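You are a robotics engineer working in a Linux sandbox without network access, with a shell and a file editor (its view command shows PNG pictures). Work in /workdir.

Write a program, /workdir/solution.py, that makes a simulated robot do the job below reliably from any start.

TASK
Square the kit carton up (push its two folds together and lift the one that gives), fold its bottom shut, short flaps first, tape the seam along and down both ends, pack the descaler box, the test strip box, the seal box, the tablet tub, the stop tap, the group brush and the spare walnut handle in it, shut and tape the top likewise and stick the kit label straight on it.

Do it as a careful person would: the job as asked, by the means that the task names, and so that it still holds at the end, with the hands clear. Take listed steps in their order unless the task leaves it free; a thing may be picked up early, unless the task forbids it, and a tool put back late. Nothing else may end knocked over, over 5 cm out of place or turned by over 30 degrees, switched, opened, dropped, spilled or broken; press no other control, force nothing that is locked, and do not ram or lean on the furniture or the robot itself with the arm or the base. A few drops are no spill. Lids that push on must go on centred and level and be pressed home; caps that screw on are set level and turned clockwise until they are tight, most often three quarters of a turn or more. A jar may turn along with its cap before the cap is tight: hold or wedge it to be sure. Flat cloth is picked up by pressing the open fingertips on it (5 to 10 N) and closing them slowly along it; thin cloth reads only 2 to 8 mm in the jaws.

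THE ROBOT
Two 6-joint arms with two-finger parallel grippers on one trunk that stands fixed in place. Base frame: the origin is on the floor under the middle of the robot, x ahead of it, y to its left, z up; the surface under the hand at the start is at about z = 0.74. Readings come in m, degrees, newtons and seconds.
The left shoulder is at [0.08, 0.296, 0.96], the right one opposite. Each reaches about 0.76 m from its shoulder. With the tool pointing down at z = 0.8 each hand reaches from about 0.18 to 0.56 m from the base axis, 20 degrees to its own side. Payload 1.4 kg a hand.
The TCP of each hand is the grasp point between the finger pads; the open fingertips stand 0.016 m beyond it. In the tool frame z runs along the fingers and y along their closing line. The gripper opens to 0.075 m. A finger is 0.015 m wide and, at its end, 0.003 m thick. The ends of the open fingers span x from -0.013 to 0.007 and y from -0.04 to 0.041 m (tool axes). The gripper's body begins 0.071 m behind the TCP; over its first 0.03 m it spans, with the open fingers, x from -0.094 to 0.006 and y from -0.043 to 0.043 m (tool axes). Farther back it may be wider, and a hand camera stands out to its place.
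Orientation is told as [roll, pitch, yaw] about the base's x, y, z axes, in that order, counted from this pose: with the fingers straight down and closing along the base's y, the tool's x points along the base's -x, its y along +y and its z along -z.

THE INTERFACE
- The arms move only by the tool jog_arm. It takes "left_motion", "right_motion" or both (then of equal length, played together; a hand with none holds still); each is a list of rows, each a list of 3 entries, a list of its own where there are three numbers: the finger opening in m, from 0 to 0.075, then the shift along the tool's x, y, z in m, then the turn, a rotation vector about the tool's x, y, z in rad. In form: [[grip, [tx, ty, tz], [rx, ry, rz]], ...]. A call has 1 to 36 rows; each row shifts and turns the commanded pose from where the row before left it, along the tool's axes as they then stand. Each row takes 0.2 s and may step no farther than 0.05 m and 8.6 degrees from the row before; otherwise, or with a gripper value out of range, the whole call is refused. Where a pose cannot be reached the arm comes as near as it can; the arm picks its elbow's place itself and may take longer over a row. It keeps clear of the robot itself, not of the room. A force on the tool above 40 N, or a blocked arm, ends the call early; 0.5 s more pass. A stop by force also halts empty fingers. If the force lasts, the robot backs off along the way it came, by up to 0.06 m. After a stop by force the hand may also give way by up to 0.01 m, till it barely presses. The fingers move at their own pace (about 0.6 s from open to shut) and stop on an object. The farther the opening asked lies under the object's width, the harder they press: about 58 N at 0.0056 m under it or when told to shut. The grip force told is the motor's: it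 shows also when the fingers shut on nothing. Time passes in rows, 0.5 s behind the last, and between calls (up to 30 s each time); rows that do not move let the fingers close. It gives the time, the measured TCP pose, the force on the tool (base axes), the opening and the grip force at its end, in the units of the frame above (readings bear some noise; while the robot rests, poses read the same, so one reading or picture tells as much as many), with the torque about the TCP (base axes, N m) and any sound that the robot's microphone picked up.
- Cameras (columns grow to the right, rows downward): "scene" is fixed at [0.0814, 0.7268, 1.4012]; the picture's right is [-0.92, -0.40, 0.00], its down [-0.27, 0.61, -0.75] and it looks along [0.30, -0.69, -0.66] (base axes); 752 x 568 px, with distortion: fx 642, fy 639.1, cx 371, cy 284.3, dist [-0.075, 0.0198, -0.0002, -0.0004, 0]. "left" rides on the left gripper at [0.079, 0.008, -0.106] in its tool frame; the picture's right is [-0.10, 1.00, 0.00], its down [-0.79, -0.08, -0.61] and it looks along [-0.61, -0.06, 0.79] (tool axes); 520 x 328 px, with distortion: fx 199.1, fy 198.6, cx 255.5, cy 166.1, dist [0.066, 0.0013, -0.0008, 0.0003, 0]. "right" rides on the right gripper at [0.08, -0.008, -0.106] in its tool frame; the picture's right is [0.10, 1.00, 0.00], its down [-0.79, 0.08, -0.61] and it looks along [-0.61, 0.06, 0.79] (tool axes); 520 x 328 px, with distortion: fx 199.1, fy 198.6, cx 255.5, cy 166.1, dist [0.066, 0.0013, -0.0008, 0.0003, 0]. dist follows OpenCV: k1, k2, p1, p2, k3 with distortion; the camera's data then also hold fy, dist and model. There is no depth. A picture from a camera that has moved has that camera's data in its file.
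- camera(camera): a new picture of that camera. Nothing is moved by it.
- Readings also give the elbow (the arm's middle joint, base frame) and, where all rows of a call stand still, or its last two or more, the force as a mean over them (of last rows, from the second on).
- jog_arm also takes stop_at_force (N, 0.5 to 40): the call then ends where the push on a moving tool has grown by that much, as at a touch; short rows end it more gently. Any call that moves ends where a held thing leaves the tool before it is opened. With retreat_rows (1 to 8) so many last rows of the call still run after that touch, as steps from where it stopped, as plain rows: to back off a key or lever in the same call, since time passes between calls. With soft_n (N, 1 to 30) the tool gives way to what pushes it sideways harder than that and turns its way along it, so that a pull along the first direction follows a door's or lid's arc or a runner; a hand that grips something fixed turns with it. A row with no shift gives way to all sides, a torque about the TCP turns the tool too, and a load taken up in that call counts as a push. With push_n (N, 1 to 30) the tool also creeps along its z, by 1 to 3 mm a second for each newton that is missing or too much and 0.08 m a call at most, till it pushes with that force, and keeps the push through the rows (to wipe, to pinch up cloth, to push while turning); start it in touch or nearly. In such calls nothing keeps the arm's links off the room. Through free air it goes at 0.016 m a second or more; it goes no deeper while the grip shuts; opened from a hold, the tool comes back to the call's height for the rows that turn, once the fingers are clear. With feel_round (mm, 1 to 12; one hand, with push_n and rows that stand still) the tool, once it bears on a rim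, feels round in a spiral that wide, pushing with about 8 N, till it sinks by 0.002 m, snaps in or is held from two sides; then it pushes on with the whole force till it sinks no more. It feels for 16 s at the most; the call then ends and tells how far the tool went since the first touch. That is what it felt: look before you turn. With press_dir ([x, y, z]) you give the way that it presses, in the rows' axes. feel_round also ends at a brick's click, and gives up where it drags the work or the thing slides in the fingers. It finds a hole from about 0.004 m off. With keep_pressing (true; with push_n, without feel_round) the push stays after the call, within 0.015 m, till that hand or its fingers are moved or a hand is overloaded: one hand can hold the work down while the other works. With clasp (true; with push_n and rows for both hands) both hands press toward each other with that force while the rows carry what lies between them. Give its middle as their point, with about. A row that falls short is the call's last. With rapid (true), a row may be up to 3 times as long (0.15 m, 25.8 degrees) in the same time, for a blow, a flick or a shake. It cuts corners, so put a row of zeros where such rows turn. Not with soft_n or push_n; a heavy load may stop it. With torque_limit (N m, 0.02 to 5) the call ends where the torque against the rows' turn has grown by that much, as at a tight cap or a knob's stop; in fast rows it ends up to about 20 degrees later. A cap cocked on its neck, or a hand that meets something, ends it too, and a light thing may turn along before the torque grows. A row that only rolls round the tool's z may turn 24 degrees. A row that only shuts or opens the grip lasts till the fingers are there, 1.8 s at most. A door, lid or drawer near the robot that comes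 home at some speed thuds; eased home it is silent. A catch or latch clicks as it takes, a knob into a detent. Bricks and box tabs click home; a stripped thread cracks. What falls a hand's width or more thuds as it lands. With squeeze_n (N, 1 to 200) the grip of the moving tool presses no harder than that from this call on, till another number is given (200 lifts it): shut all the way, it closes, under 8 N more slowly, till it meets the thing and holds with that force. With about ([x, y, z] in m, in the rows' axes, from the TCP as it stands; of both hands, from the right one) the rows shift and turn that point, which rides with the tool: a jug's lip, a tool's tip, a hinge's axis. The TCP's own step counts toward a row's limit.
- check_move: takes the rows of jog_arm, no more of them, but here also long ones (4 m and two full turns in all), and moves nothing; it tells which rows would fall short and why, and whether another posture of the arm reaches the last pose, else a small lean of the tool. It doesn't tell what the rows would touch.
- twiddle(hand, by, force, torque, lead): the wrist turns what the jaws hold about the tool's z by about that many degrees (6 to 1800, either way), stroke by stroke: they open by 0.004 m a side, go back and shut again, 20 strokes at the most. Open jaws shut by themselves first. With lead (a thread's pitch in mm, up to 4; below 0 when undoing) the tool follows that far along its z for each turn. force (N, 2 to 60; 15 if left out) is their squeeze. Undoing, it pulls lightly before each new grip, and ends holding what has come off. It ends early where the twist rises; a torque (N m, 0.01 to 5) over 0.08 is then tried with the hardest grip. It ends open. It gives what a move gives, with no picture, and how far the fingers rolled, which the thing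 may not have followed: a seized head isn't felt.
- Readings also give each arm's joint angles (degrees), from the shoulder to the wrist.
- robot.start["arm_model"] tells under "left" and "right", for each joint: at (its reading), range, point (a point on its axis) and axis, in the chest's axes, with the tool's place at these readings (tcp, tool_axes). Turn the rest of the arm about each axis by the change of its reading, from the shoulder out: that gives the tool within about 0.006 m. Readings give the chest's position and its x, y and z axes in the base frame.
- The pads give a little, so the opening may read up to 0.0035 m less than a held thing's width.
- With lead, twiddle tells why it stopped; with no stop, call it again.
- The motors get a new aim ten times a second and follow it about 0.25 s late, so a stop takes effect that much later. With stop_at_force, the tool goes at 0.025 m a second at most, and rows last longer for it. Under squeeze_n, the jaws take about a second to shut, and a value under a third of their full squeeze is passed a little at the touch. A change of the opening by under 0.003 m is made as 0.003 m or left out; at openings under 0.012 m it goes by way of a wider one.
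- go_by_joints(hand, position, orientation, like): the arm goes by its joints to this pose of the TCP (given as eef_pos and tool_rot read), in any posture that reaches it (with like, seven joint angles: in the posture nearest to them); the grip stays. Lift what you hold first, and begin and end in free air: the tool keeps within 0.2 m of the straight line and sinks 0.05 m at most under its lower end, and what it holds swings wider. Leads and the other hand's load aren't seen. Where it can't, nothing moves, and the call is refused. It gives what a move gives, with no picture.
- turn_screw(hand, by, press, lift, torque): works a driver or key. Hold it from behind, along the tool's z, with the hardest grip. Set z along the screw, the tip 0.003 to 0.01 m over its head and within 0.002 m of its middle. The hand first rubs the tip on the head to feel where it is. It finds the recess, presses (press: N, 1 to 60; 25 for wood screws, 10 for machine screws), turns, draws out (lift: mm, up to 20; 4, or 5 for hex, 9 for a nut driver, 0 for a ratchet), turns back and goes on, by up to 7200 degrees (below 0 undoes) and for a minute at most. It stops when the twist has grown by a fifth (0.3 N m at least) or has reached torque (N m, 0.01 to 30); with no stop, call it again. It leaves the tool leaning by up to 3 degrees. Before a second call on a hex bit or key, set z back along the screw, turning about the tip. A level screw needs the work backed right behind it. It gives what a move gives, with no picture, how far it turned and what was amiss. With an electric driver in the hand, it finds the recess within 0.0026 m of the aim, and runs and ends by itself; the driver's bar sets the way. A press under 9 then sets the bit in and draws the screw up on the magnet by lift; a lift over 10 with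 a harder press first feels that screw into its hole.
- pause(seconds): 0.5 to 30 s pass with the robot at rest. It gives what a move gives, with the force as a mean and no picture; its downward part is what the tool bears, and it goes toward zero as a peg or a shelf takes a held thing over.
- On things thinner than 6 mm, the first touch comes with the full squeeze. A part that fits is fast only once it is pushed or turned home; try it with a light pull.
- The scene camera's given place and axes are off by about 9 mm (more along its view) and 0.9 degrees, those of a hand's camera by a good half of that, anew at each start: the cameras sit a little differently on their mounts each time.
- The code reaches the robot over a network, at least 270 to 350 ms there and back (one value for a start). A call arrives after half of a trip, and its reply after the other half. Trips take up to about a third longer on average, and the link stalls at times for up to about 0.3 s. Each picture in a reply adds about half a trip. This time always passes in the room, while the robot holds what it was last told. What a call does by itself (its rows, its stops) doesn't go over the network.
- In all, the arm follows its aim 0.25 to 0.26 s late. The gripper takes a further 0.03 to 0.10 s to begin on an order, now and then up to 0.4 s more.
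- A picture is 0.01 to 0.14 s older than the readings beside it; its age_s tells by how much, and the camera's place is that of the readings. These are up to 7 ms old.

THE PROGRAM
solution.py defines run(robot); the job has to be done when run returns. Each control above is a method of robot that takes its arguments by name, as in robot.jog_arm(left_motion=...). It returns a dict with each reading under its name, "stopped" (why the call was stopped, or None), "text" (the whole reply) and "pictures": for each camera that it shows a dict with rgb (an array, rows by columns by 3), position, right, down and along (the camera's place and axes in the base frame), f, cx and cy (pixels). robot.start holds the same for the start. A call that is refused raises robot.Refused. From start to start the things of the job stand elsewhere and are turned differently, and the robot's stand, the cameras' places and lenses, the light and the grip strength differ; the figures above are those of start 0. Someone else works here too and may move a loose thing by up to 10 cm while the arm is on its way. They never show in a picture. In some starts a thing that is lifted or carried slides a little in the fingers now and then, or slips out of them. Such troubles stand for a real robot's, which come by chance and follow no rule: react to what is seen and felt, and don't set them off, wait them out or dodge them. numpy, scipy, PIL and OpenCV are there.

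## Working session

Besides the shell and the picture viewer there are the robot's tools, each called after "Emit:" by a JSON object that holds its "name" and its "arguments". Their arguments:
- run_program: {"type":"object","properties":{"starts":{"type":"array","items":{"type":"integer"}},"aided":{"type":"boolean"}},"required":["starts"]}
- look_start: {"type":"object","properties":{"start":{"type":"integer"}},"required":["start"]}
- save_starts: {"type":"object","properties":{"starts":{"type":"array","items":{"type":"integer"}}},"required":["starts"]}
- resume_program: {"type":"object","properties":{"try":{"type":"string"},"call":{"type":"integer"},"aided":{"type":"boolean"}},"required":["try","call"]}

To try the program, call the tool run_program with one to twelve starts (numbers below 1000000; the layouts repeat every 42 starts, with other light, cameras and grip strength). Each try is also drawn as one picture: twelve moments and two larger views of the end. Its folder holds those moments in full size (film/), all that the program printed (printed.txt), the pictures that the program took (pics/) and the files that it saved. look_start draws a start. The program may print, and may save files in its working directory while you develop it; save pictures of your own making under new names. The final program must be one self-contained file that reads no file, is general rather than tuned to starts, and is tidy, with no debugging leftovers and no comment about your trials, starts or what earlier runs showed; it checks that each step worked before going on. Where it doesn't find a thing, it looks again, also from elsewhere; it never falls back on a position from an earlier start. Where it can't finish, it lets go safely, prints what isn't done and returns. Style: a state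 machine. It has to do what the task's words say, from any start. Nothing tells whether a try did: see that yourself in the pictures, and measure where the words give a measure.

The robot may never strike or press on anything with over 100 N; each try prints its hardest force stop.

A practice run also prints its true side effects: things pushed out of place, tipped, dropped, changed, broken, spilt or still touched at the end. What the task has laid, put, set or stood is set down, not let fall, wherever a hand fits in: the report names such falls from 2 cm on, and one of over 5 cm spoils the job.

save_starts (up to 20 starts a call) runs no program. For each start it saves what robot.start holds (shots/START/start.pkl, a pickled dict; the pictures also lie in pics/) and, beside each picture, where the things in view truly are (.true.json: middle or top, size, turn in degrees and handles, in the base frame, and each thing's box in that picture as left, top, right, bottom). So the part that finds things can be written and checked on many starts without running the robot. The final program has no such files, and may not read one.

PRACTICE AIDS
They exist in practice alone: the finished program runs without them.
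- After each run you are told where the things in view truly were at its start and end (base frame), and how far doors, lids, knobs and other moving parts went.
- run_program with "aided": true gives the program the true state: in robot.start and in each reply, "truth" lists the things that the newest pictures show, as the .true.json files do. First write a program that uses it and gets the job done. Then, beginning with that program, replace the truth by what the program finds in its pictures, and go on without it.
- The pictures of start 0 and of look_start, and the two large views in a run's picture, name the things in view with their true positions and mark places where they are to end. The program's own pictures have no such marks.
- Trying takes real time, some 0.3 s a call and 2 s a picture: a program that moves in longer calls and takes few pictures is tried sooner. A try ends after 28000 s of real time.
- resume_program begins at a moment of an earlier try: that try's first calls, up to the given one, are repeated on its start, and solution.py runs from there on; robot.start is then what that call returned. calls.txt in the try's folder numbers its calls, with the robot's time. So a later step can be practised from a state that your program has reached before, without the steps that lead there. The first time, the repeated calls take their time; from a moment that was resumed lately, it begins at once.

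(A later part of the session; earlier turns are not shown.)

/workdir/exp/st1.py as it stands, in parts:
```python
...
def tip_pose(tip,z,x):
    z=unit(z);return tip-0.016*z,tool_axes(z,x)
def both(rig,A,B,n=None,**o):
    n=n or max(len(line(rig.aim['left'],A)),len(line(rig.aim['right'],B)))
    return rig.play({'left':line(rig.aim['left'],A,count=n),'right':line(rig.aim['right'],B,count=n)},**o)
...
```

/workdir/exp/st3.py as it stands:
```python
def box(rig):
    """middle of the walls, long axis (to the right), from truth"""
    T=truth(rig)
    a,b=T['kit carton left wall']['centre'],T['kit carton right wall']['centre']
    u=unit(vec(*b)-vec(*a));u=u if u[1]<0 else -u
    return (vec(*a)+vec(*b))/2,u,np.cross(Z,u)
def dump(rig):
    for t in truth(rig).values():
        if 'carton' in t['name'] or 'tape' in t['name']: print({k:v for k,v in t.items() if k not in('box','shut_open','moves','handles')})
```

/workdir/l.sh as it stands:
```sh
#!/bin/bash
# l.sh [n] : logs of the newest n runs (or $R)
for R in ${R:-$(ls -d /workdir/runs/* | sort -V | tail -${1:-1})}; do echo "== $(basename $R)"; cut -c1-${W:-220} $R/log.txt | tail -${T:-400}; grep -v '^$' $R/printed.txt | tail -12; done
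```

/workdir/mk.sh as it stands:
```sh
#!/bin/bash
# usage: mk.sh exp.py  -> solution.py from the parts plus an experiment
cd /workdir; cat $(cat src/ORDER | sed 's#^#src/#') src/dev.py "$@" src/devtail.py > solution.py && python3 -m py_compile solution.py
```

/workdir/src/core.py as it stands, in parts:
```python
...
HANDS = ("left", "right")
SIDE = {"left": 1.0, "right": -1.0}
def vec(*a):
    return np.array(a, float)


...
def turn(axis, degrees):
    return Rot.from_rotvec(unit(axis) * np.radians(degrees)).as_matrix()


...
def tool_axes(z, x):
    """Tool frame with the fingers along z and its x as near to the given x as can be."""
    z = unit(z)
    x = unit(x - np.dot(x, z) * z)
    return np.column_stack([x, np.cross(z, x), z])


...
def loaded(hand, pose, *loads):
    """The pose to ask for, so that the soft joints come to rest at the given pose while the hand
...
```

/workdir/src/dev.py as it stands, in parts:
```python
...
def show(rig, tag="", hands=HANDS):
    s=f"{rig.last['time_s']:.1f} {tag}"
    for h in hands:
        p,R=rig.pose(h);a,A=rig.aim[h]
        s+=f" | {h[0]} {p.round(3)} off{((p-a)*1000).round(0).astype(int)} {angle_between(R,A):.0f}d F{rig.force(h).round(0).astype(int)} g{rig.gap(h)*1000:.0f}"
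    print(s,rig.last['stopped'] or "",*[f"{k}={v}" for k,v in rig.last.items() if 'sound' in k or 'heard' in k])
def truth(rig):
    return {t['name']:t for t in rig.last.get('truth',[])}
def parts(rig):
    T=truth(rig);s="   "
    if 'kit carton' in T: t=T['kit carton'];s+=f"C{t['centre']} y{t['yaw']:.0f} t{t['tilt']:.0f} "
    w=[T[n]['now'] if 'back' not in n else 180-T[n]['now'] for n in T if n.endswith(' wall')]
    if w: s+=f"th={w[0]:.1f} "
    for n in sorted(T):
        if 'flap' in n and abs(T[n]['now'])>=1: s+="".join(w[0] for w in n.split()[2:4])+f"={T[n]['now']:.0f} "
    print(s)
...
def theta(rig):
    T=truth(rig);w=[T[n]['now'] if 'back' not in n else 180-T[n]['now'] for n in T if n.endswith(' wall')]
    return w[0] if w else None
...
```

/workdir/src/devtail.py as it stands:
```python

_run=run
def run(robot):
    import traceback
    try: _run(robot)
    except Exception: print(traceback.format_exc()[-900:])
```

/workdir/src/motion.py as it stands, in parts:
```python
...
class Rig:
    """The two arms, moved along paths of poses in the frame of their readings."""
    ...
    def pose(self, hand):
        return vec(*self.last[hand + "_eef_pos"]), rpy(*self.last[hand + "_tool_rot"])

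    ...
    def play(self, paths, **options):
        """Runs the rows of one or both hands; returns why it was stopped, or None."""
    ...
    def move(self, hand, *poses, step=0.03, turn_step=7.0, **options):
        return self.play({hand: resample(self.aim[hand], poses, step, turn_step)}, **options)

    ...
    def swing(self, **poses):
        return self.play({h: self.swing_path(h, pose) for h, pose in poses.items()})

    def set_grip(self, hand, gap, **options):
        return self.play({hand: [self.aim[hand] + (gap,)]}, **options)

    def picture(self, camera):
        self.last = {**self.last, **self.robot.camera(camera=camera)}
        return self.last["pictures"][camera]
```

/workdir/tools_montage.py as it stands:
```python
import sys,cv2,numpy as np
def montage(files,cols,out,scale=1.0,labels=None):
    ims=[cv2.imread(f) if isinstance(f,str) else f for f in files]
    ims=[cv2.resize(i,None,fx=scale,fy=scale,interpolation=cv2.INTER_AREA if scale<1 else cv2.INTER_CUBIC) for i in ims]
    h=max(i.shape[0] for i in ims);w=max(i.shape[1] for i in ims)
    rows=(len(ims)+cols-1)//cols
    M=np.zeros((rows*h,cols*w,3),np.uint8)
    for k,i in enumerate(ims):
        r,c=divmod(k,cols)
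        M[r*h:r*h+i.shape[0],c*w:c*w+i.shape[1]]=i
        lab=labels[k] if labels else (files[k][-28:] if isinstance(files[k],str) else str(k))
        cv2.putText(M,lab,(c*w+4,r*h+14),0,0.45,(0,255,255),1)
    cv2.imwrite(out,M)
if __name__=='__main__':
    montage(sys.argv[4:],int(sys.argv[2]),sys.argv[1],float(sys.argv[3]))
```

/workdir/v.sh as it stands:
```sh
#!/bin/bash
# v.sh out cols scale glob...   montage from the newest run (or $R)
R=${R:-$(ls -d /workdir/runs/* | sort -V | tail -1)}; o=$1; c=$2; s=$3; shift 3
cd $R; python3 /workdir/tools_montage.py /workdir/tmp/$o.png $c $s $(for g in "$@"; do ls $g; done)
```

```bash
cd /workdir && W=250 ./l.sh && ./v.sh a 3 0.6 'pics/*scene.png'
```

```text
== 034_start14
{'name': 'kit carton', 'centre': [0.274, 0.014, 0.876], 'size': [0.24, 0.101, 0.004], 'yaw': -85.0, 'tilt': 90, 'foot_top_z': [0.826, 0.927]}
{'name': 'kit carton inside', 'top': [0.361, 0.022, 0.921], 'size': [0.228, 0.158], 'yaw': -85.0}
{'name': 'kit carton left bottom flap', 'centre': [0.35, 0.127, 0.966], 'axis': [1.0, -0.1, 0.0], 'pivot': [0.35, 0.127, 0.923], 'now': -0.1}
{'name': 'kit carton right bottom flap', 'centre': [0.371, -0.116, 0.966], 'axis': [-1.0, 0.1, 0.0], 'pivot': [0.371, -0.116, 0.923], 'now': -0.1}
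{'name': 'kit carton left wall', 'centre': [0.35, 0.127, 0.876], 'axis': [0.0, 0.0, 1.0], 'pivot': [0.434, 0.117, 0.876], 'now': 79.1}
{'name': 'kit carton right wall', 'centre': [0.371, -0.116, 0.876], 'axis': [0.0, 0.0, 1.0], 'pivot': [0.287, -0.106, 0.876], 'now': 79.1}
{'name': 'kit carton left top flap', 'centre': [0.35, 0.126, 0.787], 'axis': [-1.0, 0.1, 0.0], 'pivot': [0.35, 0.127, 0.83], 'now': 0.9}
{'name': 'kit carton right top flap', 'centre': [0.371, -0.116, 0.787], 'axis': [1.0, -0.1, 0.0], 'pivot': [0.371, -0.116, 0.83], 'now': -0.0}
118.3 ready | l [0.345 0.178 0.989] off[-1  1  1] 1d F[-3 -2 -2] g0 | r [ 0.374 -0.166  0.987] off[-1 -1 -1] 1d F[-2  0  0] g0 
   C[0.274, 0.014, 0.876] y-85 t90 th=79.1 
120.2 phi 0 | l [0.349 0.141 1.002] off[0 1 0] 1d F[1 1 0] g0 | r [ 0.372 -0.13   1.003] off[ 0 -1  1] 0d F[ 4 -1 -1] g0 
   C[0.274, 0.014, 0.876] y-85 t90 th=79.1 
121.8 phi 20 | l [0.352 0.122 1.   ] off[1 5 0] 1d F[-4  2 -1] g0 | r [ 0.369 -0.112  0.997] off[-1 -6 -3] 1d F[-2 -2 -2] g0 
   C[0.267, 0.003, 0.876] y-70 t90 th=70.9 lb=6 rb=6 
123.5 phi 45 | l [0.354 0.096 0.989] off[0 5 2] 1d F[0 1 1] g0 | r [ 0.366 -0.084  0.99 ] off[-2 -4  2] 1d F[-4 -3 -2] g0 
   C[0.276, 0.011, 0.876] y-50 t90 th=44.4 bb=-1 fb=-2 lb=4 rb=4 
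125.3 phi 70 | l [0.354 0.079 0.968] off[-1  5  3] 0d F[-1  2  0] g0 | r [ 0.365 -0.067  0.968] off[-2 -5  3] 1d F[ 3 -2  0] g0 
   C[0.277, 0.014, 0.876] y-42 t90 th=33.7 bb=-1 fb=-1 lb=3 rb=3 
127.0 phi 90 | l [0.354 0.073 0.946] off[-1  6  2] 1d F[-4  3 -1] g0 | r [ 0.368 -0.059  0.949] off[ 2 -3  5] 1d F[ 0 -2 -1] g0 
   C[0.278, 0.002, 0.876] y-32 t90 th=33.1 bb=-1 fb=-1 lb=1 rb=3 
130.6 phi -10 | l [0.35  0.151 1.003] off[2 0 3] 1d F[0 0 0] g0 | r [ 0.372 -0.141  1.004] off[-1  0  3] 1d F[0 0 0] g0 
   C[0.309, -0.06, 0.876] y-28 t90 th=59.8 bb=-1 lb=1 rb=1 
134.1 phi 90 | l [0.355 0.07  0.947] off[0 3 3] 0d F[-1  1  1] g0 | r [ 0.366 -0.059  0.948] off[ 0 -3  4] 1d F[-2 -2  0] g0 
   C[0.326, -0.045, 0.876] y-8 t90 th=40.9 fb=2 rb=1 
135.6 phi 110 | l [0.357 0.066 0.942] off[ 2 -1 19] 3d F[-4  6  4] g0 | r [ 0.371 -0.056  0.937] off[ 5  0 15] 3d F[-3 -3  5] g0 
   C[0.328, -0.042, 0.876] y-3 t90 th=36.3 bb=1 fb=2 
136.9 phi 125 | l [0.358 0.068 0.942] off[ 3 -4 35] 5d F[-4  6 10] g0 | r [ 0.375 -0.064  0.936] off[ 8 -2 28] 5d F[-3 -6  8] g0 
   C[0.328, -0.04, 0.876] y-3 t90 th=35.0 bb=3 fb=2 
138.2 phi 140 | l [0.358 0.067 0.942] off[  5 -16  47] 8d F[ 0  2 18] g0 | r [ 0.379 -0.065  0.934] off[11  7 39] 7d F[-2 -3 13] g0 
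   C[0.328, -0.038, 0.876] y-3 t90 th=34.9 bb=5 fb=2 ft=-2 
141.3 phi 60 | l [0.355 0.08  0.975] off[1 1 0] 1d F[2 0 0] g0 | r [ 0.367 -0.069  0.972] off[ 0  0 -3] 1d F[-3  0 -2] g0 
   C[0.348, -0.062, 0.876] y-4 t90 th=50.5 fb=2 
143.4 phi 20 | l [0.353 0.117 1.   ] off[2 0 0] 1d F[-1  0 -1] g0 | r [ 0.371 -0.105  1.   ] off[1 1 0] 1d F[0 0 0] g0 
   C[0.355, -0.069, 0.876] y-6 t90 th=57.2 fb=1 
147.6 phi 140 | l [0.357 0.068 0.941] off[  3 -15  46] 8d F[ 1  2 18] g0 | r [ 0.371 -0.058  0.942] off[ 4 14 48] 7d F[-1 -2 17] g0 
   C[0.356, -0.061, 0.876] y3 t90 th=47.2 bb=10 fb=11 lb=-6 
162.2 phi 60 | l [0.356 0.08  0.974] off[ 2  1 -1] 1d F[3 0 0] g0 | r [ 0.366 -0.068  0.973] off[ 0  0 -2] 1d F[-3  0 -1] g0 
   C[0.359, -0.064, 0.876] y3 t90 th=52.4 bb=2 fb=1 lb=-1 rb=-1 
164.8 phi 0 | l [0.351 0.141 1.004] off[2 1 3] 1d F[-2  0  0] g0 | r [ 0.372 -0.129  1.005] off[0 0 3] 1d F[0 0 0] g0 
   C[0.364, -0.068, 0.876] y1 t90 th=58.4 bb=2 fb=1 lb=-1 rb=-1 
   C[0.364, -0.068, 0.876] y1 t90 th=58.4 bb=2 fb=1 lb=-1 rb=-1 
   C[0.364, -0.068, 0.876] y1 t90 th=58.4 bb=2 fb=1 lb=-1 rb=-1 
   C[0.364, -0.068, 0.876] y1 t90 th=58.4 bb=2 fb=1 lb=-1 rb=-1 
```

View /workdir/tmp/a.png

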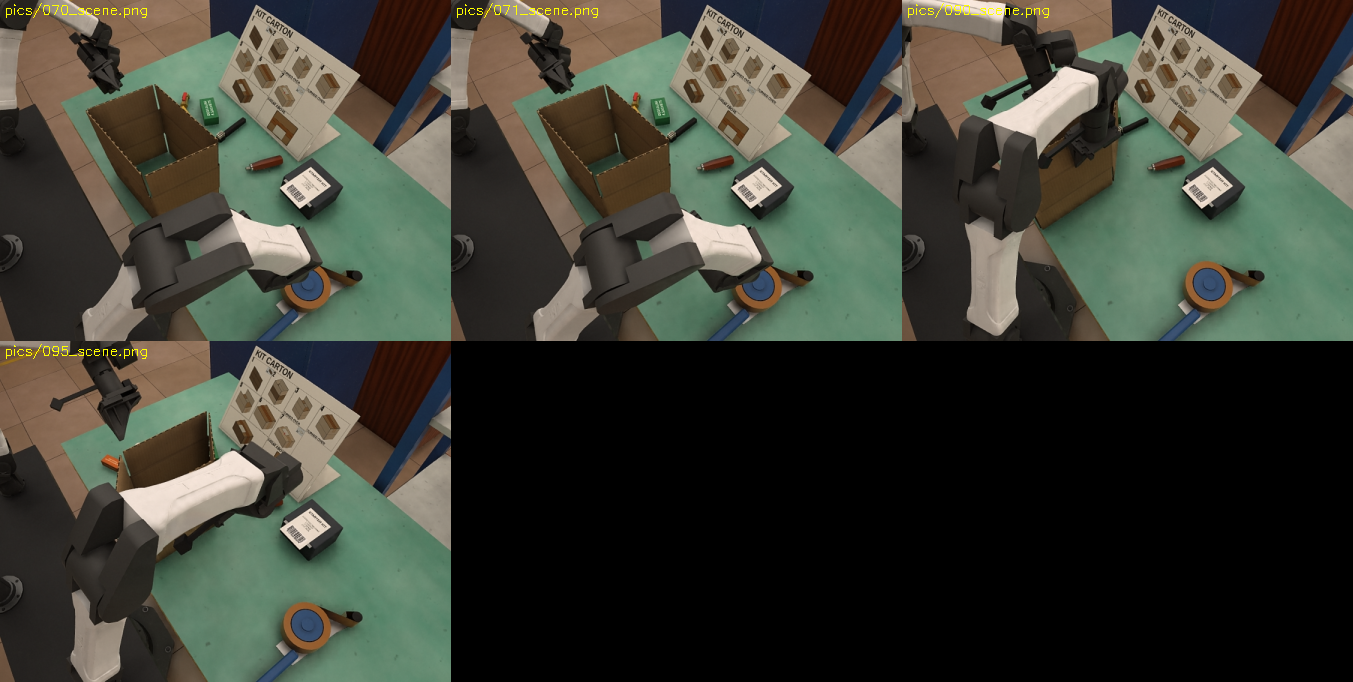

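```bash
cd /workdir && cat > exp/e18.py <<'E'
def run(robot):
    rig=Rig(robot);rig.picture('scene')
    c,u,w=box(rig);top=c+0.047*Z
    def P(h,phi,r=0.065,lean=None,F=0):
        s=SIDE[h];i=s*u;a=np.radians(phi)
        tip=top-0.122*i+r*(np.cos(a)*Z+np.sin(a)*i)+0.002*(np.sin(a)*Z-np.cos(a)*i)
        l=np.radians(np.interp(phi,[0,10,90,130],[76,76,8,0]))
        return loaded(h,tip_pose(tip,np.sin(l)*i-np.cos(l)*Z,-w),(tip,F*(np.cos(a)*i-np.sin(a)*Z)))
    rig.grip={h:0.0 for h in HANDS}
    rig.swing(**{h:P(h,-35) for h in HANDS});show(rig,'ready');parts(rig)
    t=-35
    for goal,hold in ((0,0),(10,0),(20,0),(30,0),(45,0),(70,0),(90,0),(110,0),(125,0),(140,0),(60,0),(20,0),(140,10),(60,0),(0,0)):
        A=np.linspace(t,goal,int(abs(goal-t)/6)+2)[1:];t=goal
        rig.play({h:[P(h,a) for a in A] for h in HANDS});show(rig,f'phi {goal}');parts(rig)
        if theta(rig)<60: break
        if hold: rig.picture('scene');robot.pause(seconds=hold)
    rig.picture('scene')
E
./mk.sh exp/st1.py exp/st2.py exp/st3.py exp/e18.py
```

```text
(no output)
```

Emit:
{"name": "resume_program", "arguments": {"try": "runs/033_start14", "call": 51, "aided": true}}

```text
start 14: the program ran to its end; ended at 125 s after 7 calls; force stops 0; side effects: wk carton left bottom is still touched; wk carton right bottom is still touched; picture: runs/035_start14/film.png
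truly, at the start (base frame, m): kit carton middle [0.415, -0.025, 0.742], turned -90.0 degrees; descaler box middle [0.626, 0.173, 0.757], turned 66.0 degrees; kit carton inside top [0.37, -0.025, 0.828], turned -90.0 degrees; test strip box middle [0.344, 0.323, 0.751], turned -66.0 degrees; seal box middle [0.538, 0.19, 0.753], turned -97.0 degrees; tablet tub middle [0.43, 0.33, 0.759], turned 130.0 degrees; stop tap middle [0.59, 0.268, 0.758], turned 49.0 degrees; group brush middle [0.644, 0.07, 0.755], turned -170.0 degrees; spare walnut handle middle [0.637, -0.099, 0.754], turned 162.0 degrees; kit label middle [0.645, -0.25, 0.815], turned -90.0 degrees; kit carton back bottom flap middle [0.321, -0.195, 0.752], turned to 0.0 degrees (shut 90.0, open 0.0); kit carton front bottom flap middle [0.321, -0.025, 0.742], turned to 0.0 degrees (shut 90.0, open 0.0); kit carton left bottom flap middle [0.325, 0.01, 0.749], turned to 0.0 degrees (shut 90.0, open 0.0); kit carton right bottom flap middle [0.325, -0.23, 0.745], turned to -0.0 degrees (shut 90.0, open 0.0); kit carton back wall middle [0.415, -0.195, 0.752], turned to 178.0 degrees (shut 90.0, open 0.0); kit carton left wall middle [0.415, 0.01, 0.749], turned to 2.0 degrees (shut 90.0, open 0.0)
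truly, at the end (base frame, m): kit carton middle [0.271, 0.004, 0.876], turned -54.0 degrees; descaler box middle [0.626, 0.173, 0.757], turned 66.0 degrees; kit carton inside top [0.341, 0.055, 0.921], turned -54.0 degrees; seal box middle [0.54, 0.21, 0.753], turned -94.0 degrees; tablet tub middle [0.442, 0.302, 0.766], turned -177.0 degrees; stop tap middle [0.59, 0.268, 0.758], turned 49.0 degrees; group brush middle [0.644, 0.07, 0.755], turned -170.0 degrees; spare walnut handle middle [0.637, -0.099, 0.754], turned 162.0 degrees; kit label middle [0.645, -0.25, 0.815], turned -90.0 degrees; kit carton right bottom flap middle [0.427, -0.089, 0.966], turned to 4.3 degrees (shut 90.0, open 0.0); kit carton left bottom flap middle [0.287, 0.103, 0.966], turned to 4.9 degrees (shut 90.0, open 0.0); kit carton right wall middle [0.428, -0.092, 0.876], turned to 55.4 degrees (shut 90.0, open 0.0); kit carton left wall middle [0.287, 0.106, 0.876], turned to 55.4 degrees (shut 90.0, open 0.0); kit carton back bottom flap middle [0.444, 0.01, 0.97], turned to -0.6 degrees (shut 90.0, open 0.0); kit carton front bottom flap middle [0.27, 0.004, 0.97], turned to -1.0 degrees (shut 90.0, open 0.0); kit carton back wall middle [0.444, 0.01, 0.876], turned to 124.6 degrees (shut 90.0, open 0.0)
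truly, parts that move: kit carton back bottom flap turns from 90 (shut) to 0 (open) degrees: 0 at the start, -0.6 to 0.4 on the way, -0.6 at the end; kit carton front bottom flap turns from 90 (shut) to 0 (open) degrees: 0 at the start, -1 to 0.5 on the way, -1 at the end; kit carton left bottom flap turns from 90 (shut) to 0 (open) degrees: 0 at the start, -0.1 to 7.1 on the way, 4.9 at the end; kit carton right bottom flap turns from 90 (shut) to 0 (open) degrees: -0 at the start, -0.1 to 7.8 on the way, 4.3 at the end; kit carton back wall turns from 90 (shut) to 0 (open) degrees: 178 at the start, 100.7 to 178 on the way, 124.6 at the end; kit carton left wall turns from 90 (shut) to 0 (open) degrees: 2 at the start, 2 to 79.3 on the way, 55.4 at the end; kit carton right wall turns from 90 (shut) to 0 (open) degrees: 79.1 at the start, 55.4 to 79.3 on the way, 55.4 at the end; kit carton left top flap turns from 90 (shut) to 0 (open) degrees: 0.9 at the start, 0.9 to 0.9 on the way, 0.9 at the end
```

```bash
cd /workdir && W=250 ./l.sh
```

```text
== 035_start14
!! reach right 8 9 0.2 [ 0.376 -0.17   0.979] [ -4.1317  36.8202  87.7014  87.7846  16.6323 -33.4223]
118.1 ready | l [0.346 0.182 0.979] off[1 1 0] 0d F[1 0 0] g0 | r [ 0.381 -0.172  0.974] off[ 5 -2 -5] 4d F[-2  3  0] g0 
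   C[0.274, 0.014, 0.876] y-85 t90 th=79.1 
120.6 phi 0 | l [0.35  0.146 0.993] off[1 1 1] 0d F[3 3 0] g0 | r [ 0.373 -0.135  0.991] off[ 0 -1 -1] 0d F[ 1 -1 -1] g0 
   C[0.274, 0.014, 0.876] y-85 t90 th=79.1 
122.0 phi 10 | l [0.351 0.136 0.993] off[2 3 2] 0d F[2 4 1] g0 | r [ 0.373 -0.126  0.992] off[ 1 -4  1] 1d F[ 1 -2 -1] g0 
   C[0.274, 0.016, 0.876] y-85 t90 th=79.3 lb=4 rb=5 
123.3 phi 20 | l [0.351 0.126 0.992] off[1 4 1] 0d F[0 1 0] g0 | r [ 0.372 -0.115  0.992] off[ 2 -4  1] 1d F[ 2 -3  0] g0 
   C[0.263, -0.002, 0.876] y-69 t90 th=73.1 lb=7 rb=8 
124.6 phi 30 | l [0.353 0.114 0.987] off[ 1  4 -1] 1d F[ 0  2 -1] g0 | r [ 0.369 -0.102  0.986] off[-1 -3 -2] 1d F[-1 -2 -1] g0 
   C[0.271, 0.004, 0.876] y-54 t90 th=55.4 fb=-1 lb=5 rb=4 
```

```bash
cd /workdir && cat > exp/e18.py <<'E'
def run(robot):
    rig=Rig(robot);rig.picture('scene')
    c,u,w=box(rig);top=c+0.047*Z;th=theta(rig)
    def G(h,c,u,shear,dz=0):
        ww=turn(Z,shear)@np.cross(Z,u)
        return c+(0.047+0.086-0.022+dz)*Z-SIDE[h]*0.122*u,tool_axes(-Z+0.2*ww,-ww)
    rig.grip={h:0.04 for h in HANDS}
    sh=th-90
    rig.swing(**{h:G(h,c,u,sh,0.05) for h in HANDS});show(rig,'ready');parts(rig)
    both(rig,*[G(h,c,u,sh) for h in HANDS]);show(rig,'down');parts(rig)
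    rig.play({h:[G(h,c,u,sh)+(0.0,)] for h in HANDS},squeeze_n=30);show(rig,'pinch');parts(rig);rig.picture('scene')
    c=vec(0.36,0,c[2]);u=-Y
    both(rig,*[G(h,c,u,0) for h in HANDS],n=6);show(rig,'sq');parts(rig)
    sh=0
    for k in range(2):
        sh+=90-theta(rig);both(rig,*[G(h,c,u,sh) for h in HANDS],n=2);show(rig,f'sq {sh}');parts(rig)
    rig.set_grip('left',0.03);rig.move('left',G('left',c,u,sh,0.05));parts(rig);rig.set_grip('left',0.0);rig.picture('scene')
    c,u,w=box(rig);top=c+0.047*Z
    def P(h,phi,r=0.065,F=0):
        s=SIDE[h];i=s*u;a=np.radians(phi)
        tip=top-0.122*i+r*(np.cos(a)*Z+np.sin(a)*i)+0.002*(np.sin(a)*Z-np.cos(a)*i)
        l=np.radians(np.interp(phi,[0,90,130],[50,25,15]))
        return loaded(h,tip_pose(tip,np.sin(l)*i-np.cos(l)*Z,-w),(tip,F*(np.cos(a)*i-np.sin(a)*Z)))
    q,R=P('left',-35);rig.move('left',(q+0.03*Z,R),(q,R))
    t=-35
    for goal,hold in ((0,0),(15,0),(30,0),(45,0),(70,0),(90,0),(20,0),(90,0),(110,0),(125,0),(140,0),(60,0),(20,0),(140,10),(60,0),(20,0),(140,30),(40,0)):
        A=np.linspace(t,goal,int(abs(goal-t)/6)+2)[1:];t=goal
        rig.play({'left':[P('left',a) for a in A]});show(rig,f'phi {goal}',['left']);parts(rig)
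        if theta(rig)<60: break
        if hold: rig.picture('scene');robot.pause(seconds=hold)
    rig.picture('scene')
E
./mk.sh exp/st1.py exp/st2.py exp/st3.py exp/e18.py
```

```text
(no output)
```

Emit:
{"name": "resume_program", "arguments": {"try": "runs/033_start14", "call": 51, "aided": true}}

```text
start 14: the program ran to its end; ended at 146 s after 19 calls; force stops 0; side effects: wk carton back bottom is still touched; wk carton right bottom is still touched; picture: runs/036_start14/film.png
truly, at the start (base frame, m): kit carton middle [0.415, -0.025, 0.742], turned -90.0 degrees; descaler box middle [0.626, 0.173, 0.757], turned 66.0 degrees; kit carton inside top [0.37, -0.025, 0.828], turned -90.0 degrees; test strip box middle [0.344, 0.323, 0.751], turned -66.0 degrees; seal box middle [0.538, 0.19, 0.753], turned -97.0 degrees; tablet tub middle [0.43, 0.33, 0.759], turned 130.0 degrees; stop tap middle [0.59, 0.268, 0.758], turned 49.0 degrees; group brush middle [0.644, 0.07, 0.755], turned -170.0 degrees; spare walnut handle middle [0.637, -0.099, 0.754], turned 162.0 degrees; kit label middle [0.645, -0.25, 0.815], turned -90.0 degrees; kit carton back bottom flap middle [0.321, -0.195, 0.752], turned to 0.0 degrees (shut 90.0, open 0.0); kit carton front bottom flap middle [0.321, -0.025, 0.742], turned to 0.0 degrees (shut 90.0, open 0.0); kit carton left bottom flap middle [0.325, 0.01, 0.749], turned to 0.0 degrees (shut 90.0, open 0.0); kit carton right bottom flap middle [0.325, -0.23, 0.745], turned to -0.0 degrees (shut 90.0, open 0.0); kit carton back wall middle [0.415, -0.195, 0.752], turned to 178.0 degrees (shut 90.0, open 0.0); kit carton left wall middle [0.415, 0.01, 0.749], turned to 2.0 degrees (shut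 90.0, open 0.0)
truly, at the end (base frame, m): kit carton middle [0.235, -0.022, 0.876], turned -61.0 degrees; descaler box middle [0.626, 0.173, 0.757], turned 66.0 degrees; kit carton inside top [0.311, 0.02, 0.921], turned -61.0 degrees; seal box middle [0.54, 0.21, 0.753], turned -94.0 degrees; stop tap middle [0.59, 0.268, 0.758], turned 49.0 degrees; group brush middle [0.644, 0.07, 0.755], turned -170.0 degrees; spare walnut handle middle [0.637, -0.099, 0.754], turned 162.0 degrees; kit label middle [0.645, -0.25, 0.815], turned -90.0 degrees; kit carton right bottom flap middle [0.379, -0.124, 0.966], turned to 9.7 degrees (shut 90.0, open 0.0); kit carton left bottom flap middle [0.264, 0.083, 0.966], turned to 0.6 degrees (shut 90.0, open 0.0); kit carton right wall middle [0.379, -0.131, 0.876], turned to 59.2 degrees (shut 90.0, open 0.0); kit carton left wall middle [0.264, 0.083, 0.876], turned to 59.2 degrees (shut 90.0, open 0.0); kit carton back bottom flap middle [0.41, -0.025, 0.97], turned to -3.1 degrees (shut 90.0, open 0.0); kit carton back wall middle [0.408, -0.026, 0.876], turned to 120.8 degrees (shut 90.0, open 0.0); kit carton front bottom flap middle [0.234, -0.022, 0.97], turned to -1.4 degrees (shut 90.0, open 0.0); kit carton left top flap middle [0.264, 0.083, 0.787], turned to 0.9 degrees (shut 90.0, open 0.0)
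truly, parts that move: kit carton back bottom flap turns from 90 (shut) to 0 (open) degrees: 0 at the start, -3.1 to 0.4 on the way, -3.1 at the end; kit carton front bottom flap turns from 90 (shut) to 0 (open) degrees: 0 at the start, -1.4 to 0.5 on the way, -1.4 at the end; kit carton left bottom flap turns from 90 (shut) to 0 (open) degrees: 0 at the start, -0.1 to 11 on the way, 0.6 at the end; kit carton right bottom flap turns from 90 (shut) to 0 (open) degrees: -0 at the start, -0.1 to 10.5 on the way, 9.7 at the end; kit carton back wall turns from 90 (shut) to 0 (open) degrees: 178 at the start, 98.4 to 178 on the way, 120.8 at the end; kit carton left wall turns from 90 (shut) to 0 (open) degrees: 2 at the start, 2 to 81.6 on the way, 59.2 at the end; kit carton right wall turns from 90 (shut) to 0 (open) degrees: 79.1 at the start, 59.2 to 81.6 on the way, 59.2 at the end; kit carton left top flap turns from 90 (shut) to 0 (open) degrees: 0.9 at the start, 0.9 to 0.9 on the way, 0.9 at the end
```

```bash
cd /workdir && W=250 ./l.sh
```

```text
== 036_start14
119.4 ready | l [0.349 0.136 1.036] off[-1  9 -1] 2d F[3 0 0] g40 | r [ 0.372 -0.123  1.033] off[ 1 -7 -4] 2d F[-3 -5 -3] g40 
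   C[0.277, 0.009, 0.9] y-81 t88 th=79.2 lb=7 rb=7 
120.7 down | l [0.349 0.135 0.994] off[-1  8  7] 2d F[3 0 5] g40 | r [ 0.37  -0.124  0.994] off[-1 -8  7] 2d F[3 0 3] g40 
   C[0.272, 0.008, 0.876] y-82 t90 th=79.6 lb=11 rb=9 
123.2 pinch | l [0.35  0.131 0.991] off[0 4 4] 1d F[1 1 1] g0 | r [ 0.369 -0.12   0.991] off[-2 -4  4] 1d F[ 0 -1  1] g0 
   C[0.272, 0.007, 0.876] y-82 t90 th=79.6 lb=2 rb=1 
126.0 sq | l [0.359 0.125 0.991] off[-1  3  4] 0d F[-2  2 -2] g0 | r [ 0.36  -0.124  0.987] off[ 0 -2  0] 1d F[1 1 1] g0 
   C[0.275, 0.003, 0.876] y-82 t90 th=79.9 lb=2 rb=1 
127.2 sq 10.099999999999994 | l [0.358 0.124 0.99 ] off[-2  2  3] 1d F[-4  3 -2] g0 | r [ 0.361 -0.126  0.987] off[ 1 -4  0] 1d F[-2 -2 -1] g0 
   C[0.275, 0.003, 0.876] y-82 t90 th=79.9 lb=3 rb=3 
128.7 sq 20.19999999999999 | l [0.358 0.125 0.99 ] off[-2  3  3] 1d F[0 1 0] g0 | r [ 0.361 -0.128  0.989] off[ 1 -6  2] 2d F[6 0 2] g0 
   C[0.275, 0.003, 0.876] y-82 t90 th=80.1 lb=3 rb=4 
   C[0.277, 0.002, 0.876] y-83 t90 th=81.5 lb=1 rb=5 
139.1 phi 0 | l [0.349 0.136 0.999] off[0 1 1] 1d F[2 1 0] g0 
   C[0.276, 0.003, 0.876] y-83 t90 th=81.5 lb=1 rb=4 
140.5 phi 15 | l [0.351 0.122 0.997] off[ 1  4 -1] 1d F[ 0  2 -1] g0 
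   C[0.272, -0.003, 0.876] y-81 t90 th=81.1 lb=5 rb=6 
142.0 phi 30 | l [0.352 0.108 0.994] off[0 7 1] 1d F[-2  3  1] g0 
   C[0.26, -0.015, 0.876] y-75 t90 th=77.6 lb=9 rb=8 
143.5 phi 45 | l [0.353 0.095 0.984] off[-1  8  1] 2d F[-2  2 -1] g0 
   C[0.247, -0.02, 0.876] y-68 t90 th=68.6 bb=-2 fb=-1 lb=8 rb=10 
145.4 phi 70 | l [0.353 0.08  0.963] off[-2 10  2] 2d F[-2  2  0] g0 
   C[0.235, -0.022, 0.876] y-61 t90 th=59.2 bb=-3 fb=-1 rb=10 
```

```bash
cd /workdir && python3 - <<'E'
s=open('exp/e18.py').read()
s=s.replace("rig.swing(**{h:G(h,c,u,sh,0.05) for h in HANDS});","rig.swing(**{h:(G(h,c,u,sh,0.055)[0]-0.1*SIDE[h]*u,G(h,c,u,sh)[1]) for h in HANDS});both(rig,*[G(h,c,u,sh,0.055) for h in HANDS]);")
open('exp/e18.py','w').write(s)
E
./mk.sh exp/st1.py exp/st2.py exp/st3.py exp/e18.py
```

```text
(no output)
```

Emit:
{"name": "resume_program", "arguments": {"try": "runs/033_start14", "call": 51, "aided": true}}

```text
start 14: the program ran to its end; ended at 230 s after 37 calls; force stops 0; side effects: wk carton left bottom is still touched; wk carton right bottom is still touched; picture: runs/037_start14/film.png
truly, at the start (base frame, m): kit carton middle [0.415, -0.025, 0.742], turned -90.0 degrees; descaler box middle [0.626, 0.173, 0.757], turned 66.0 degrees; kit carton inside top [0.37, -0.025, 0.828], turned -90.0 degrees; test strip box middle [0.344, 0.323, 0.751], turned -66.0 degrees; seal box middle [0.538, 0.19, 0.753], turned -97.0 degrees; tablet tub middle [0.43, 0.33, 0.759], turned 130.0 degrees; stop tap middle [0.59, 0.268, 0.758], turned 49.0 degrees; group brush middle [0.644, 0.07, 0.755], turned -170.0 degrees; spare walnut handle middle [0.637, -0.099, 0.754], turned 162.0 degrees; kit label middle [0.645, -0.25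, 0.815], turned -90.0 degrees; kit carton back bottom flap middle [0.321, -0.195, 0.752], turned to 0.0 degrees (shut 90.0, open 0.0); kit carton front bottom flap middle [0.321, -0.025, 0.742], turned to 0.0 degrees (shut 90.0, open 0.0); kit carton left bottom flap middle [0.325, 0.01, 0.749], turned to 0.0 degrees (shut 90.0, open 0.0); kit carton right bottom flap middle [0.325, -0.23, 0.745], turned to -0.0 degrees (shut 90.0, open 0.0); kit carton back wall middle [0.415, -0.195, 0.752], turned to 178.0 degrees (shut 90.0, open 0.0); kit carton left wall middle [0.415, 0.01, 0.749], turned to 2.0 degrees (shut 90.0, open 0.0)
truly, at the end (base frame, m): kit carton middle [0.252, -0.032, 0.88], turned -82.0 degrees; descaler box middle [0.626, 0.173, 0.757], turned 66.0 degrees; kit carton inside top [0.338, -0.02, 0.924], turned -82.0 degrees; seal box middle [0.54, 0.21, 0.753], turned -94.0 degrees; stop tap middle [0.59, 0.268, 0.758], turned 49.0 degrees; group brush middle [0.644, 0.07, 0.755], turned -170.0 degrees; spare walnut handle middle [0.637, -0.099, 0.754], turned 162.0 degrees; kit label middle [0.645, -0.25, 0.815], turned -90.0 degrees; kit carton right bottom flap middle [0.356, -0.149, 0.967], turned to 6.4 degrees (shut 90.0, open 0.0); kit carton left bottom flap middle [0.323, 0.086, 0.971], turned to 2.3 degrees (shut 90.0, open 0.0); kit carton right wall middle [0.356, -0.152, 0.877], turned to 81.6 degrees (shut 90.0, open 0.0); kit carton left wall middle [0.322, 0.089, 0.881], turned to 81.6 degrees (shut 90.0, open 0.0); kit carton back bottom flap middle [0.426, -0.033, 0.972], turned to 0.4 degrees (shut 90.0, open 0.0); kit carton front bottom flap middle [0.253, -0.033, 0.974], turned to 0.5 degrees (shut 90.0, open 0.0); kit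 carton back wall middle [0.426, -0.032, 0.879], turned to 98.4 degrees (shut 90.0, open 0.0); kit carton right top flap middle [0.355, -0.151, 0.787], turned to -0.0 degrees (shut 90.0, open 0.0)
truly, parts that move: kit carton back bottom flap turns from 90 (shut) to 0 (open) degrees: 0 at the start, 0 to 0.4 on the way, 0.4 at the end; kit carton front bottom flap turns from 90 (shut) to 0 (open) degrees: 0 at the start, 0 to 0.5 on the way, 0.5 at the end; kit carton left bottom flap turns from 90 (shut) to 0 (open) degrees: 0 at the start, -2.3 to 9.1 on the way, 2.3 at the end; kit carton right bottom flap turns from 90 (shut) to 0 (open) degrees: -0 at the start, -0.1 to 12.6 on the way, 6.4 at the end; kit carton back wall turns from 90 (shut) to 0 (open) degrees: 178 at the start, 88.1 to 178 on the way, 98.4 at the end; kit carton left wall turns from 90 (shut) to 0 (open) degrees: 2 at the start, 2 to 91.9 on the way, 81.6 at the end; kit carton right wall turns from 90 (shut) to 0 (open) degrees: 79.1 at the start, 79.1 to 91.9 on the way, 81.6 at the end; kit carton left top flap turns from 90 (shut) to 0 (open) degrees: 0.9 at the start, 0.8 to 0.9 on the way, 0.8 at the end
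```

```bash
cd /workdir && W=250 ./l.sh
```

```text
== 037_start14
121.2 ready | l [0.351 0.128 1.045] off[1 1 3] 1d F[-4  2 -3] g40 | r [ 0.372 -0.115  1.044] off[1 1 2] 2d F[-5 -3 -5] g40 
   C[0.274, 0.014, 0.876] y-85 t90 th=79.1 
122.5 down | l [0.351 0.126 0.988] off[ 1 -1  1] 0d F[ 3 -1  3] g40 | r [ 0.37  -0.117  0.987] off[-1 -1  0] 0d F[3 2 1] g40 
   C[0.274, 0.014, 0.876] y-85 t90 th=79.1 
125.1 pinch | l [0.351 0.121 0.989] off[ 1 -6  2] 1d F[ 0 -1  0] g3 | r [ 0.37  -0.109  0.988] off[-1  7  1] 2d F[1 1 0] g3 
   C[0.274, 0.006, 0.876] y-85 t90 th=82.1 lb=-2 
127.8 sq | l [0.36  0.116 0.989] off[ 1 -6  2] 2d F[-5  2  0] g3 | r [ 0.361 -0.116  0.987] off[1 6 0] 2d F[ 0  2 -1] g3 
   C[0.274, -0.006, 0.877] y-90 t90 th=91.9 lb=-2 
129.1 sq -1.9000000000000057 | l [0.361 0.117 0.989] off[ 1 -5  2] 1d F[ 0 -1  1] g3 | r [ 0.361 -0.115  0.988] off[1 7 1] 2d F[3 2 2] g3 
   C[0.274, -0.004, 0.877] y-90 t90 th=91.1 lb=-2 
130.4 sq -3.0 | l [0.362 0.117 0.989] off[ 2 -5  2] 2d F[ 1 -2  2] g3 | r [ 0.36  -0.114  0.988] off[0 7 1] 2d F[0 1 1] g3 
   C[0.274, -0.003, 0.876] y-90 t90 th=90.2 lb=-2 
   C[0.274, -0.003, 0.876] y-90 t90 th=90.1 lb=-1 
140.6 phi 0 | l [0.362 0.134 1.002] off[2 1 3] 0d F[3 1 1] g0 
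   C[0.274, -0.004, 0.876] y-90 t90 th=90.0 lb=-1 
142.1 phi 15 | l [0.362 0.119 0.998] off[1 4 0] 1d F[-1  1  0] g0 
   C[0.274, -0.008, 0.877] y-90 t90 th=90.0 lb=3 rb=2 
143.6 phi 30 | l [0.361 0.106 0.994] off[0 7 0] 1d F[2 3 0] g0 
   C[0.274, -0.016, 0.877] y-90 t90 th=89.4 lb=7 rb=3 
145.1 phi 45 | l [0.362 0.095 0.986] off[ 0 11  2] 2d F[-2  2  0] g0 
   C[0.274, -0.024, 0.877] y-90 t90 th=89.3 lb=8 rb=5 
147.0 phi 70 | l [0.362 0.083 0.964] off[ 1 17  2] 3d F[0 4 3] g0 
   C[0.273, -0.036, 0.877] y-90 t90 th=89.2 lb=9 rb=7 
148.7 phi 90 | l [0.361 0.082 0.942] off[ 0 21  2] 4d F[-3  5 -1] g0 
   C[0.273, -0.04, 0.877] y-90 t90 th=89.2 lb=2 rb=8 
152.0 phi 20 | l [0.364 0.109 0.998] off[ 3 -1  0] 1d F[ 2 -1  1] g0 
   C[0.271, -0.027, 0.877] y-89 t90 th=88.8 lb=2 rb=5 
155.4 phi 90 | l [0.361 0.082 0.943] off[ 0 21  3] 4d F[-1  5  0] g0 
   C[0.27, -0.039, 0.877] y-89 t90 th=87.9 lb=3 rb=8 
157.1 phi 110 | l [0.361 0.08  0.938] off[ 0 18 19] 2d F[-2  8  8] g0 
   C[0.27, -0.04, 0.877] y-89 t90 th=88.0 lb=5 rb=8 
158.6 phi 125 | l [0.363 0.08  0.937] off[ 2 11 33] 2d F[-1  7 15] g0 
   C[0.27, -0.04, 0.877] y-89 t90 th=88.1 lb=6 rb=8 
160.1 phi 140 | l [0.363 0.082 0.936] off[ 2  2 45] 4d F[ 1  5 19] g0 
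   C[0.27, -0.04, 0.877] y-89 t90 th=88.1 lb=4 rb=8 
163.8 phi 60 | l [0.362 0.085 0.963] off[ 1 12 -9] 4d F[2 2 0] g0 
   C[0.267, -0.034, 0.891] y-90 t91 th=88.8 lb=2 rb=13 
166.1 phi 20 | l [0.363 0.11  0.998] off[2 0 1] 1d F[-3  0  0] g0 
   C[0.266, -0.021, 0.878] y-89 t90 th=89.0 lb=2 rb=3 
171.2 phi 140 | l [0.363 0.081 0.936] off[ 2  1 45] 4d F[ 0  6 18] g0 
   C[0.265, -0.041, 0.877] y-87 t90 th=86.4 lb=3 rb=7 
186.4 phi 60 | l [0.362 0.085 0.962] off[ 1 12 -9] 4d F[ 2  3 -1] g0 
   C[0.263, -0.034, 0.891] y-87 t90 th=86.5 lb=2 rb=12 
188.7 phi 20 | l [0.362 0.109 0.998] off[ 1 -1  1] 1d F[3 0 1] g0 
   C[0.262, -0.027, 0.877] y-86 t90 th=85.2 lb=1 rb=4 
193.8 phi 140 | l [0.364 0.08  0.935] off[ 3  1 44] 4d F[ 1  5 21] g0 
   C[0.259, -0.04, 0.877] y-84 t90 th=82.9 lb=4 rb=7 
229.6 phi 40 | l [0.363 0.093 0.986] off[ 2  4 -2] 2d F[2 1 0] g0 
   C[0.252, -0.032, 0.88] y-82 t90 th=81.6 lb=2 rb=6 
```

```bash
cd /workdir && sed -n 52,72p runs/037_start14/calls.txt && cat > exp/e19.py <<'E'
def run(robot):
    rig=Rig(robot);rig.picture('scene');parts(rig);show(rig)
    c,u,w=box(rig);top=c+0.047*Z
    rig.grip={h:0.0 for h in HANDS}
    H=rig.pose('right')
    def P(h,phi,r=0.07,F=0):
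        s=SIDE[h];i=s*u;a=np.radians(phi)
        tip=top-0.122*i+r*(np.cos(a)*Z+np.sin(a)*i)+0.002*(np.sin(a)*Z-np.cos(a)*i)
        l=np.radians(np.interp(phi,[0,90,130],[50,25,15]))
        return loaded(h,tip_pose(tip,np.sin(l)*i-np.cos(l)*Z,-w),(tip,F*(np.cos(a)*i-np.sin(a)*Z)))
    q,R=P('left',-35);rig.move('left',(q+0.03*Z,R),(q,R),P('left',0))
    def lb(): return truth(rig)['kit carton left bottom flap']['now']
    phi=0
    for F in (1,2,3,4,5,6,7,8,9,10,10,10,10):
        both(rig,P('left',phi,F=F),loaded('right',H,(H[0],-F*np.cos(np.radians(phi))*u)),n=3);show(rig,f'F {F} phi {phi}');parts(rig);phi=lb()
        if theta(rig)<70: break
    rig.picture('scene')
E
./mk.sh exp/st1.py exp/st2.py exp/st3.py exp/e19.py
```

```text
52 115.1 s camera
53 119.4 s jog_arm
54 121.2 s jog_arm
55 122.5 s jog_arm
56 125.1 s jog_arm
57 125.5 s camera
58 127.8 s jog_arm
59 129.1 s jog_arm
60 130.4 s jog_arm
61 131.7 s jog_arm
62 133.1 s jog_arm
63 135.2 s jog_arm
64 135.6 s camera
65 138.6 s jog_arm
66 140.6 s jog_arm
67 142.1 s jog_arm
68 143.6 s jog_arm
69 145.1 s jog_arm
70 147.0 s jog_arm
71 148.7 s jog_arm
72 152.0 s jog_arm
```

Emit:
{"name": "resume_program", "arguments": {"try": "runs/037_start14", "call": 64, "aided": true}}

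```text
start 14: the program ran to its end; ended at 160 s after 16 calls; force stops 0; side effects: wk carton left bottom is still touched; wk carton right bottom is still touched; picture: runs/038_start14/film.png
truly, at the start (base frame, m): kit carton middle [0.415, -0.025, 0.742], turned -90.0 degrees; descaler box middle [0.626, 0.173, 0.757], turned 66.0 degrees; kit carton inside top [0.37, -0.025, 0.828], turned -90.0 degrees; test strip box middle [0.344, 0.323, 0.751], turned -66.0 degrees; seal box middle [0.538, 0.19, 0.753], turned -97.0 degrees; tablet tub middle [0.43, 0.33, 0.759], turned 130.0 degrees; stop tap middle [0.59, 0.268, 0.758], turned 49.0 degrees; group brush middle [0.644, 0.07, 0.755], turned -170.0 degrees; spare walnut handle middle [0.637, -0.099, 0.754], turned 162.0 degrees; kit label middle [0.645, -0.25, 0.815], turned -90.0 degrees; kit carton back bottom flap middle [0.321, -0.195, 0.752], turned to 0.0 degrees (shut 90.0, open 0.0); kit carton front bottom flap middle [0.321, -0.025, 0.742], turned to 0.0 degrees (shut 90.0, open 0.0); kit carton left bottom flap middle [0.325, 0.01, 0.749], turned to 0.0 degrees (shut 90.0, open 0.0); kit carton right bottom flap middle [0.325, -0.23, 0.745], turned to -0.0 degrees (shut 90.0, open 0.0); kit carton back wall middle [0.415, -0.195, 0.752], turned to 178.0 degrees (shut 90.0, open 0.0); kit carton left wall middle [0.415, 0.01, 0.749], turned to 2.0 degrees (shut 90.0, open 0.0)
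truly, at the end (base frame, m): kit carton middle [0.272, 0.005, 0.876], turned -89.0 degrees; descaler box middle [0.626, 0.173, 0.757], turned 66.0 degrees; kit carton inside top [0.359, 0.005, 0.921], turned -89.0 degrees; seal box middle [0.54, 0.21, 0.753], turned -94.0 degrees; stop tap middle [0.59, 0.268, 0.758], turned 49.0 degrees; group brush middle [0.644, 0.07, 0.755], turned -170.0 degrees; spare walnut handle middle [0.637, -0.099, 0.754], turned 162.0 degrees; kit label middle [0.645, -0.25, 0.815], turned -90.0 degrees; kit carton right bottom flap middle [0.36, -0.117, 0.966], turned to -0.1 degrees (shut 90.0, open 0.0); kit carton left bottom flap middle [0.358, 0.095, 0.953], turned to 47.1 degrees (shut 90.0, open 0.0); kit carton right wall middle [0.36, -0.117, 0.876], turned to 89.5 degrees (shut 90.0, open 0.0); kit carton back bottom flap middle [0.446, 0.005, 0.97], turned to 0.4 degrees (shut 90.0, open 0.0); kit carton front bottom flap middle [0.273, 0.005, 0.97], turned to 0.5 degrees (shut 90.0, open 0.0); kit carton left wall middle [0.358, 0.127, 0.876], turned to 89.5 degrees (shut 90.0, open 0.0); kit carton back wall middle [0.446, 0.005, 0.876], turned to 90.5 degrees (shut 90.0, open 0.0); kit carton right top flap middle [0.36, -0.117, 0.787], turned to -0.0 degrees (shut 90.0, open 0.0)
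truly, parts that move: kit carton back bottom flap turns from 90 (shut) to 0 (open) degrees: 0 at the start, 0 to 0.4 on the way, 0.4 at the end; kit carton front bottom flap turns from 90 (shut) to 0 (open) degrees: 0 at the start, 0 to 0.5 on the way, 0.5 at the end; kit carton left bottom flap turns from 90 (shut) to 0 (open) degrees: 0 at the start, -2.3 to 47.1 on the way, 47.1 at the end; kit carton right bottom flap turns from 90 (shut) to 0 (open) degrees: -0 at the start, -0.1 to 0.8 on the way, -0.1 at the end; kit carton back wall turns from 90 (shut) to 0 (open) degrees: 178 at the start, 88.1 to 178 on the way, 90.5 at the end; kit carton left wall turns from 90 (shut) to 0 (open) degrees: 2 at the start, 2 to 91.9 on the way, 89.5 at the end; kit carton right wall turns from 90 (shut) to 0 (open) degrees: 79.1 at the start, 79.1 to 91.9 on the way, 89.5 at the end; kit carton left top flap turns from 90 (shut) to 0 (open) degrees: 0.9 at the start, 0.9 to 0.9 on the way, 0.9 at the end
```

```bash
cd /workdir && W=250 ./l.sh; ./v.sh a 2 1 'pics/*scene.png'
```

```text
== 038_start14
   C[0.274, -0.003, 0.876] y-90 t90 th=90.1 lb=-1 
135.6  | l [0.36  0.123 1.039] off[0 0 0] 0d F[1 0 0] g0 | r [ 0.361 -0.115  0.988] off[0 0 0] 0d F[1 1 0] g3 
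141.1 F 1 phi 0 | l [0.362 0.131 1.005] off[ 1  0 -1] 0d F[1 0 0] g0 | r [ 0.36  -0.116  0.987] off[-2 -6 -1] 1d F[-2 -1 -1] g3 
   C[0.274, -0.006, 0.876] y-90 t90 th=90.0 lb=-1 
142.5 F 2 phi -1.4 | l [0.361 0.13  1.006] off[ 1  0 -1] 0d F[0 0 0] g0 | r [ 0.36  -0.115  0.988] off[ -3 -10  -1] 2d F[1 0 1] g3 
   C[0.274, -0.006, 0.877] y-90 t90 th=89.8 lb=-1 
144.0 F 3 phi -1.4 | l [0.36  0.128 1.008] off[ 1  0 -1] 0d F[0 1 0] g0 | r [ 0.36  -0.112  0.988] off[ -3 -13  -1] 3d F[3 2 1] g3 
   C[0.274, -0.004, 0.877] y-90 t90 th=89.7 
145.6 F 4 phi 0.5 | l [0.36  0.126 1.009] off[ 1  2 -2] 1d F[-4  0 -3] g0 | r [ 0.36  -0.11   0.988] off[ -4 -16  -2] 4d F[ 0 -2 -1] g3 
   C[0.274, -0.002, 0.877] y-90 t90 th=89.5 lb=4 
147.1 F 5 phi 3.6 | l [0.359 0.121 1.009] off[ 1  4 -2] 1d F[-3  2 -2] g0 | r [ 0.36  -0.11   0.988] off[ -5 -20  -3] 5d F[ 1 -1  0] g3 
   C[0.274, -0.002, 0.876] y-89 t90 th=89.5 lb=7 
148.5 F 6 phi 6.6 | l [0.359 0.116 1.008] off[ 1  5 -4] 1d F[1 4 1] g0 | r [ 0.36  -0.109  0.988] off[ -5 -24  -4] 6d F[-1 -3 -2] g3 
   C[0.274, -0.001, 0.876] y-89 t90 th=89.5 lb=10 
150.0 F 7 phi 10.0 | l [0.359 0.112 1.007] off[ 1  6 -3] 2d F[-3  5 -1] g0 | r [ 0.36  -0.109  0.988] off[ -6 -28  -5] 7d F[-2 -4 -2] g3 
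   C[0.274, -0.001, 0.876] y-89 t90 th=89.4 lb=13 
151.8 F 8 phi 13.1 | l [0.359 0.106 1.01 ] off[1 6 0] 1d F[5 3 2] g0 | r [ 0.36  -0.108  0.988] off[ -6 -32  -6] 8d F[ 0 -4  0] g3 
   C[0.274, -0.001, 0.876] y-89 t90 th=89.4 lb=16 
153.3 F 9 phi 16.3 | l [0.359 0.1   1.008] off[1 6 0] 1d F[-2  4  2] g0 | r [ 0.36  -0.106  0.988] off[ -7 -35  -7] 9d F[ 1 -4  0] g3 
   C[0.274, 0.0, 0.876] y-89 t90 th=89.5 lb=22 
154.7 F 10 phi 21.6 | l [0.358 0.094 1.006] off[1 6 3] 1d F[2 5 2] g0 | r [ 0.36  -0.104  0.988] off[ -8 -36  -8] 9d F[ 2 -4  0] g3 
   C[0.273, 0.002, 0.876] y-90 t90 th=89.6 lb=28 
156.2 F 10 phi 27.7 | l [0.358 0.086 1.001] off[0 4 5] 1d F[0 3 1] g0 | r [ 0.359 -0.104  0.988] off[ -8 -34  -8] 8d F[ 1 -4 -1] g3 
   C[0.272, 0.003, 0.877] y-90 t90 th=89.5 lb=34 
157.8 F 10 phi 34.0 | l [0.358 0.08  0.997] off[-1  3  8] 1d F[-2  3  2] g0 | r [ 0.359 -0.103  0.988] off[ -7 -30  -7] 8d F[ 0 -3 -1] g3 
   C[0.272, 0.004, 0.876] y-89 t90 th=89.5 lb=40 
159.3 F 10 phi 40.3 | l [0.358 0.072 0.991] off[-1 -1 10] 1d F[-2  2  2] g0 | r [ 0.359 -0.103  0.988] off[ -7 -27  -6] 7d F[-1 -2 -2] g3 
   C[0.272, 0.005, 0.876] y-89 t90 th=89.5 lb=47 
```

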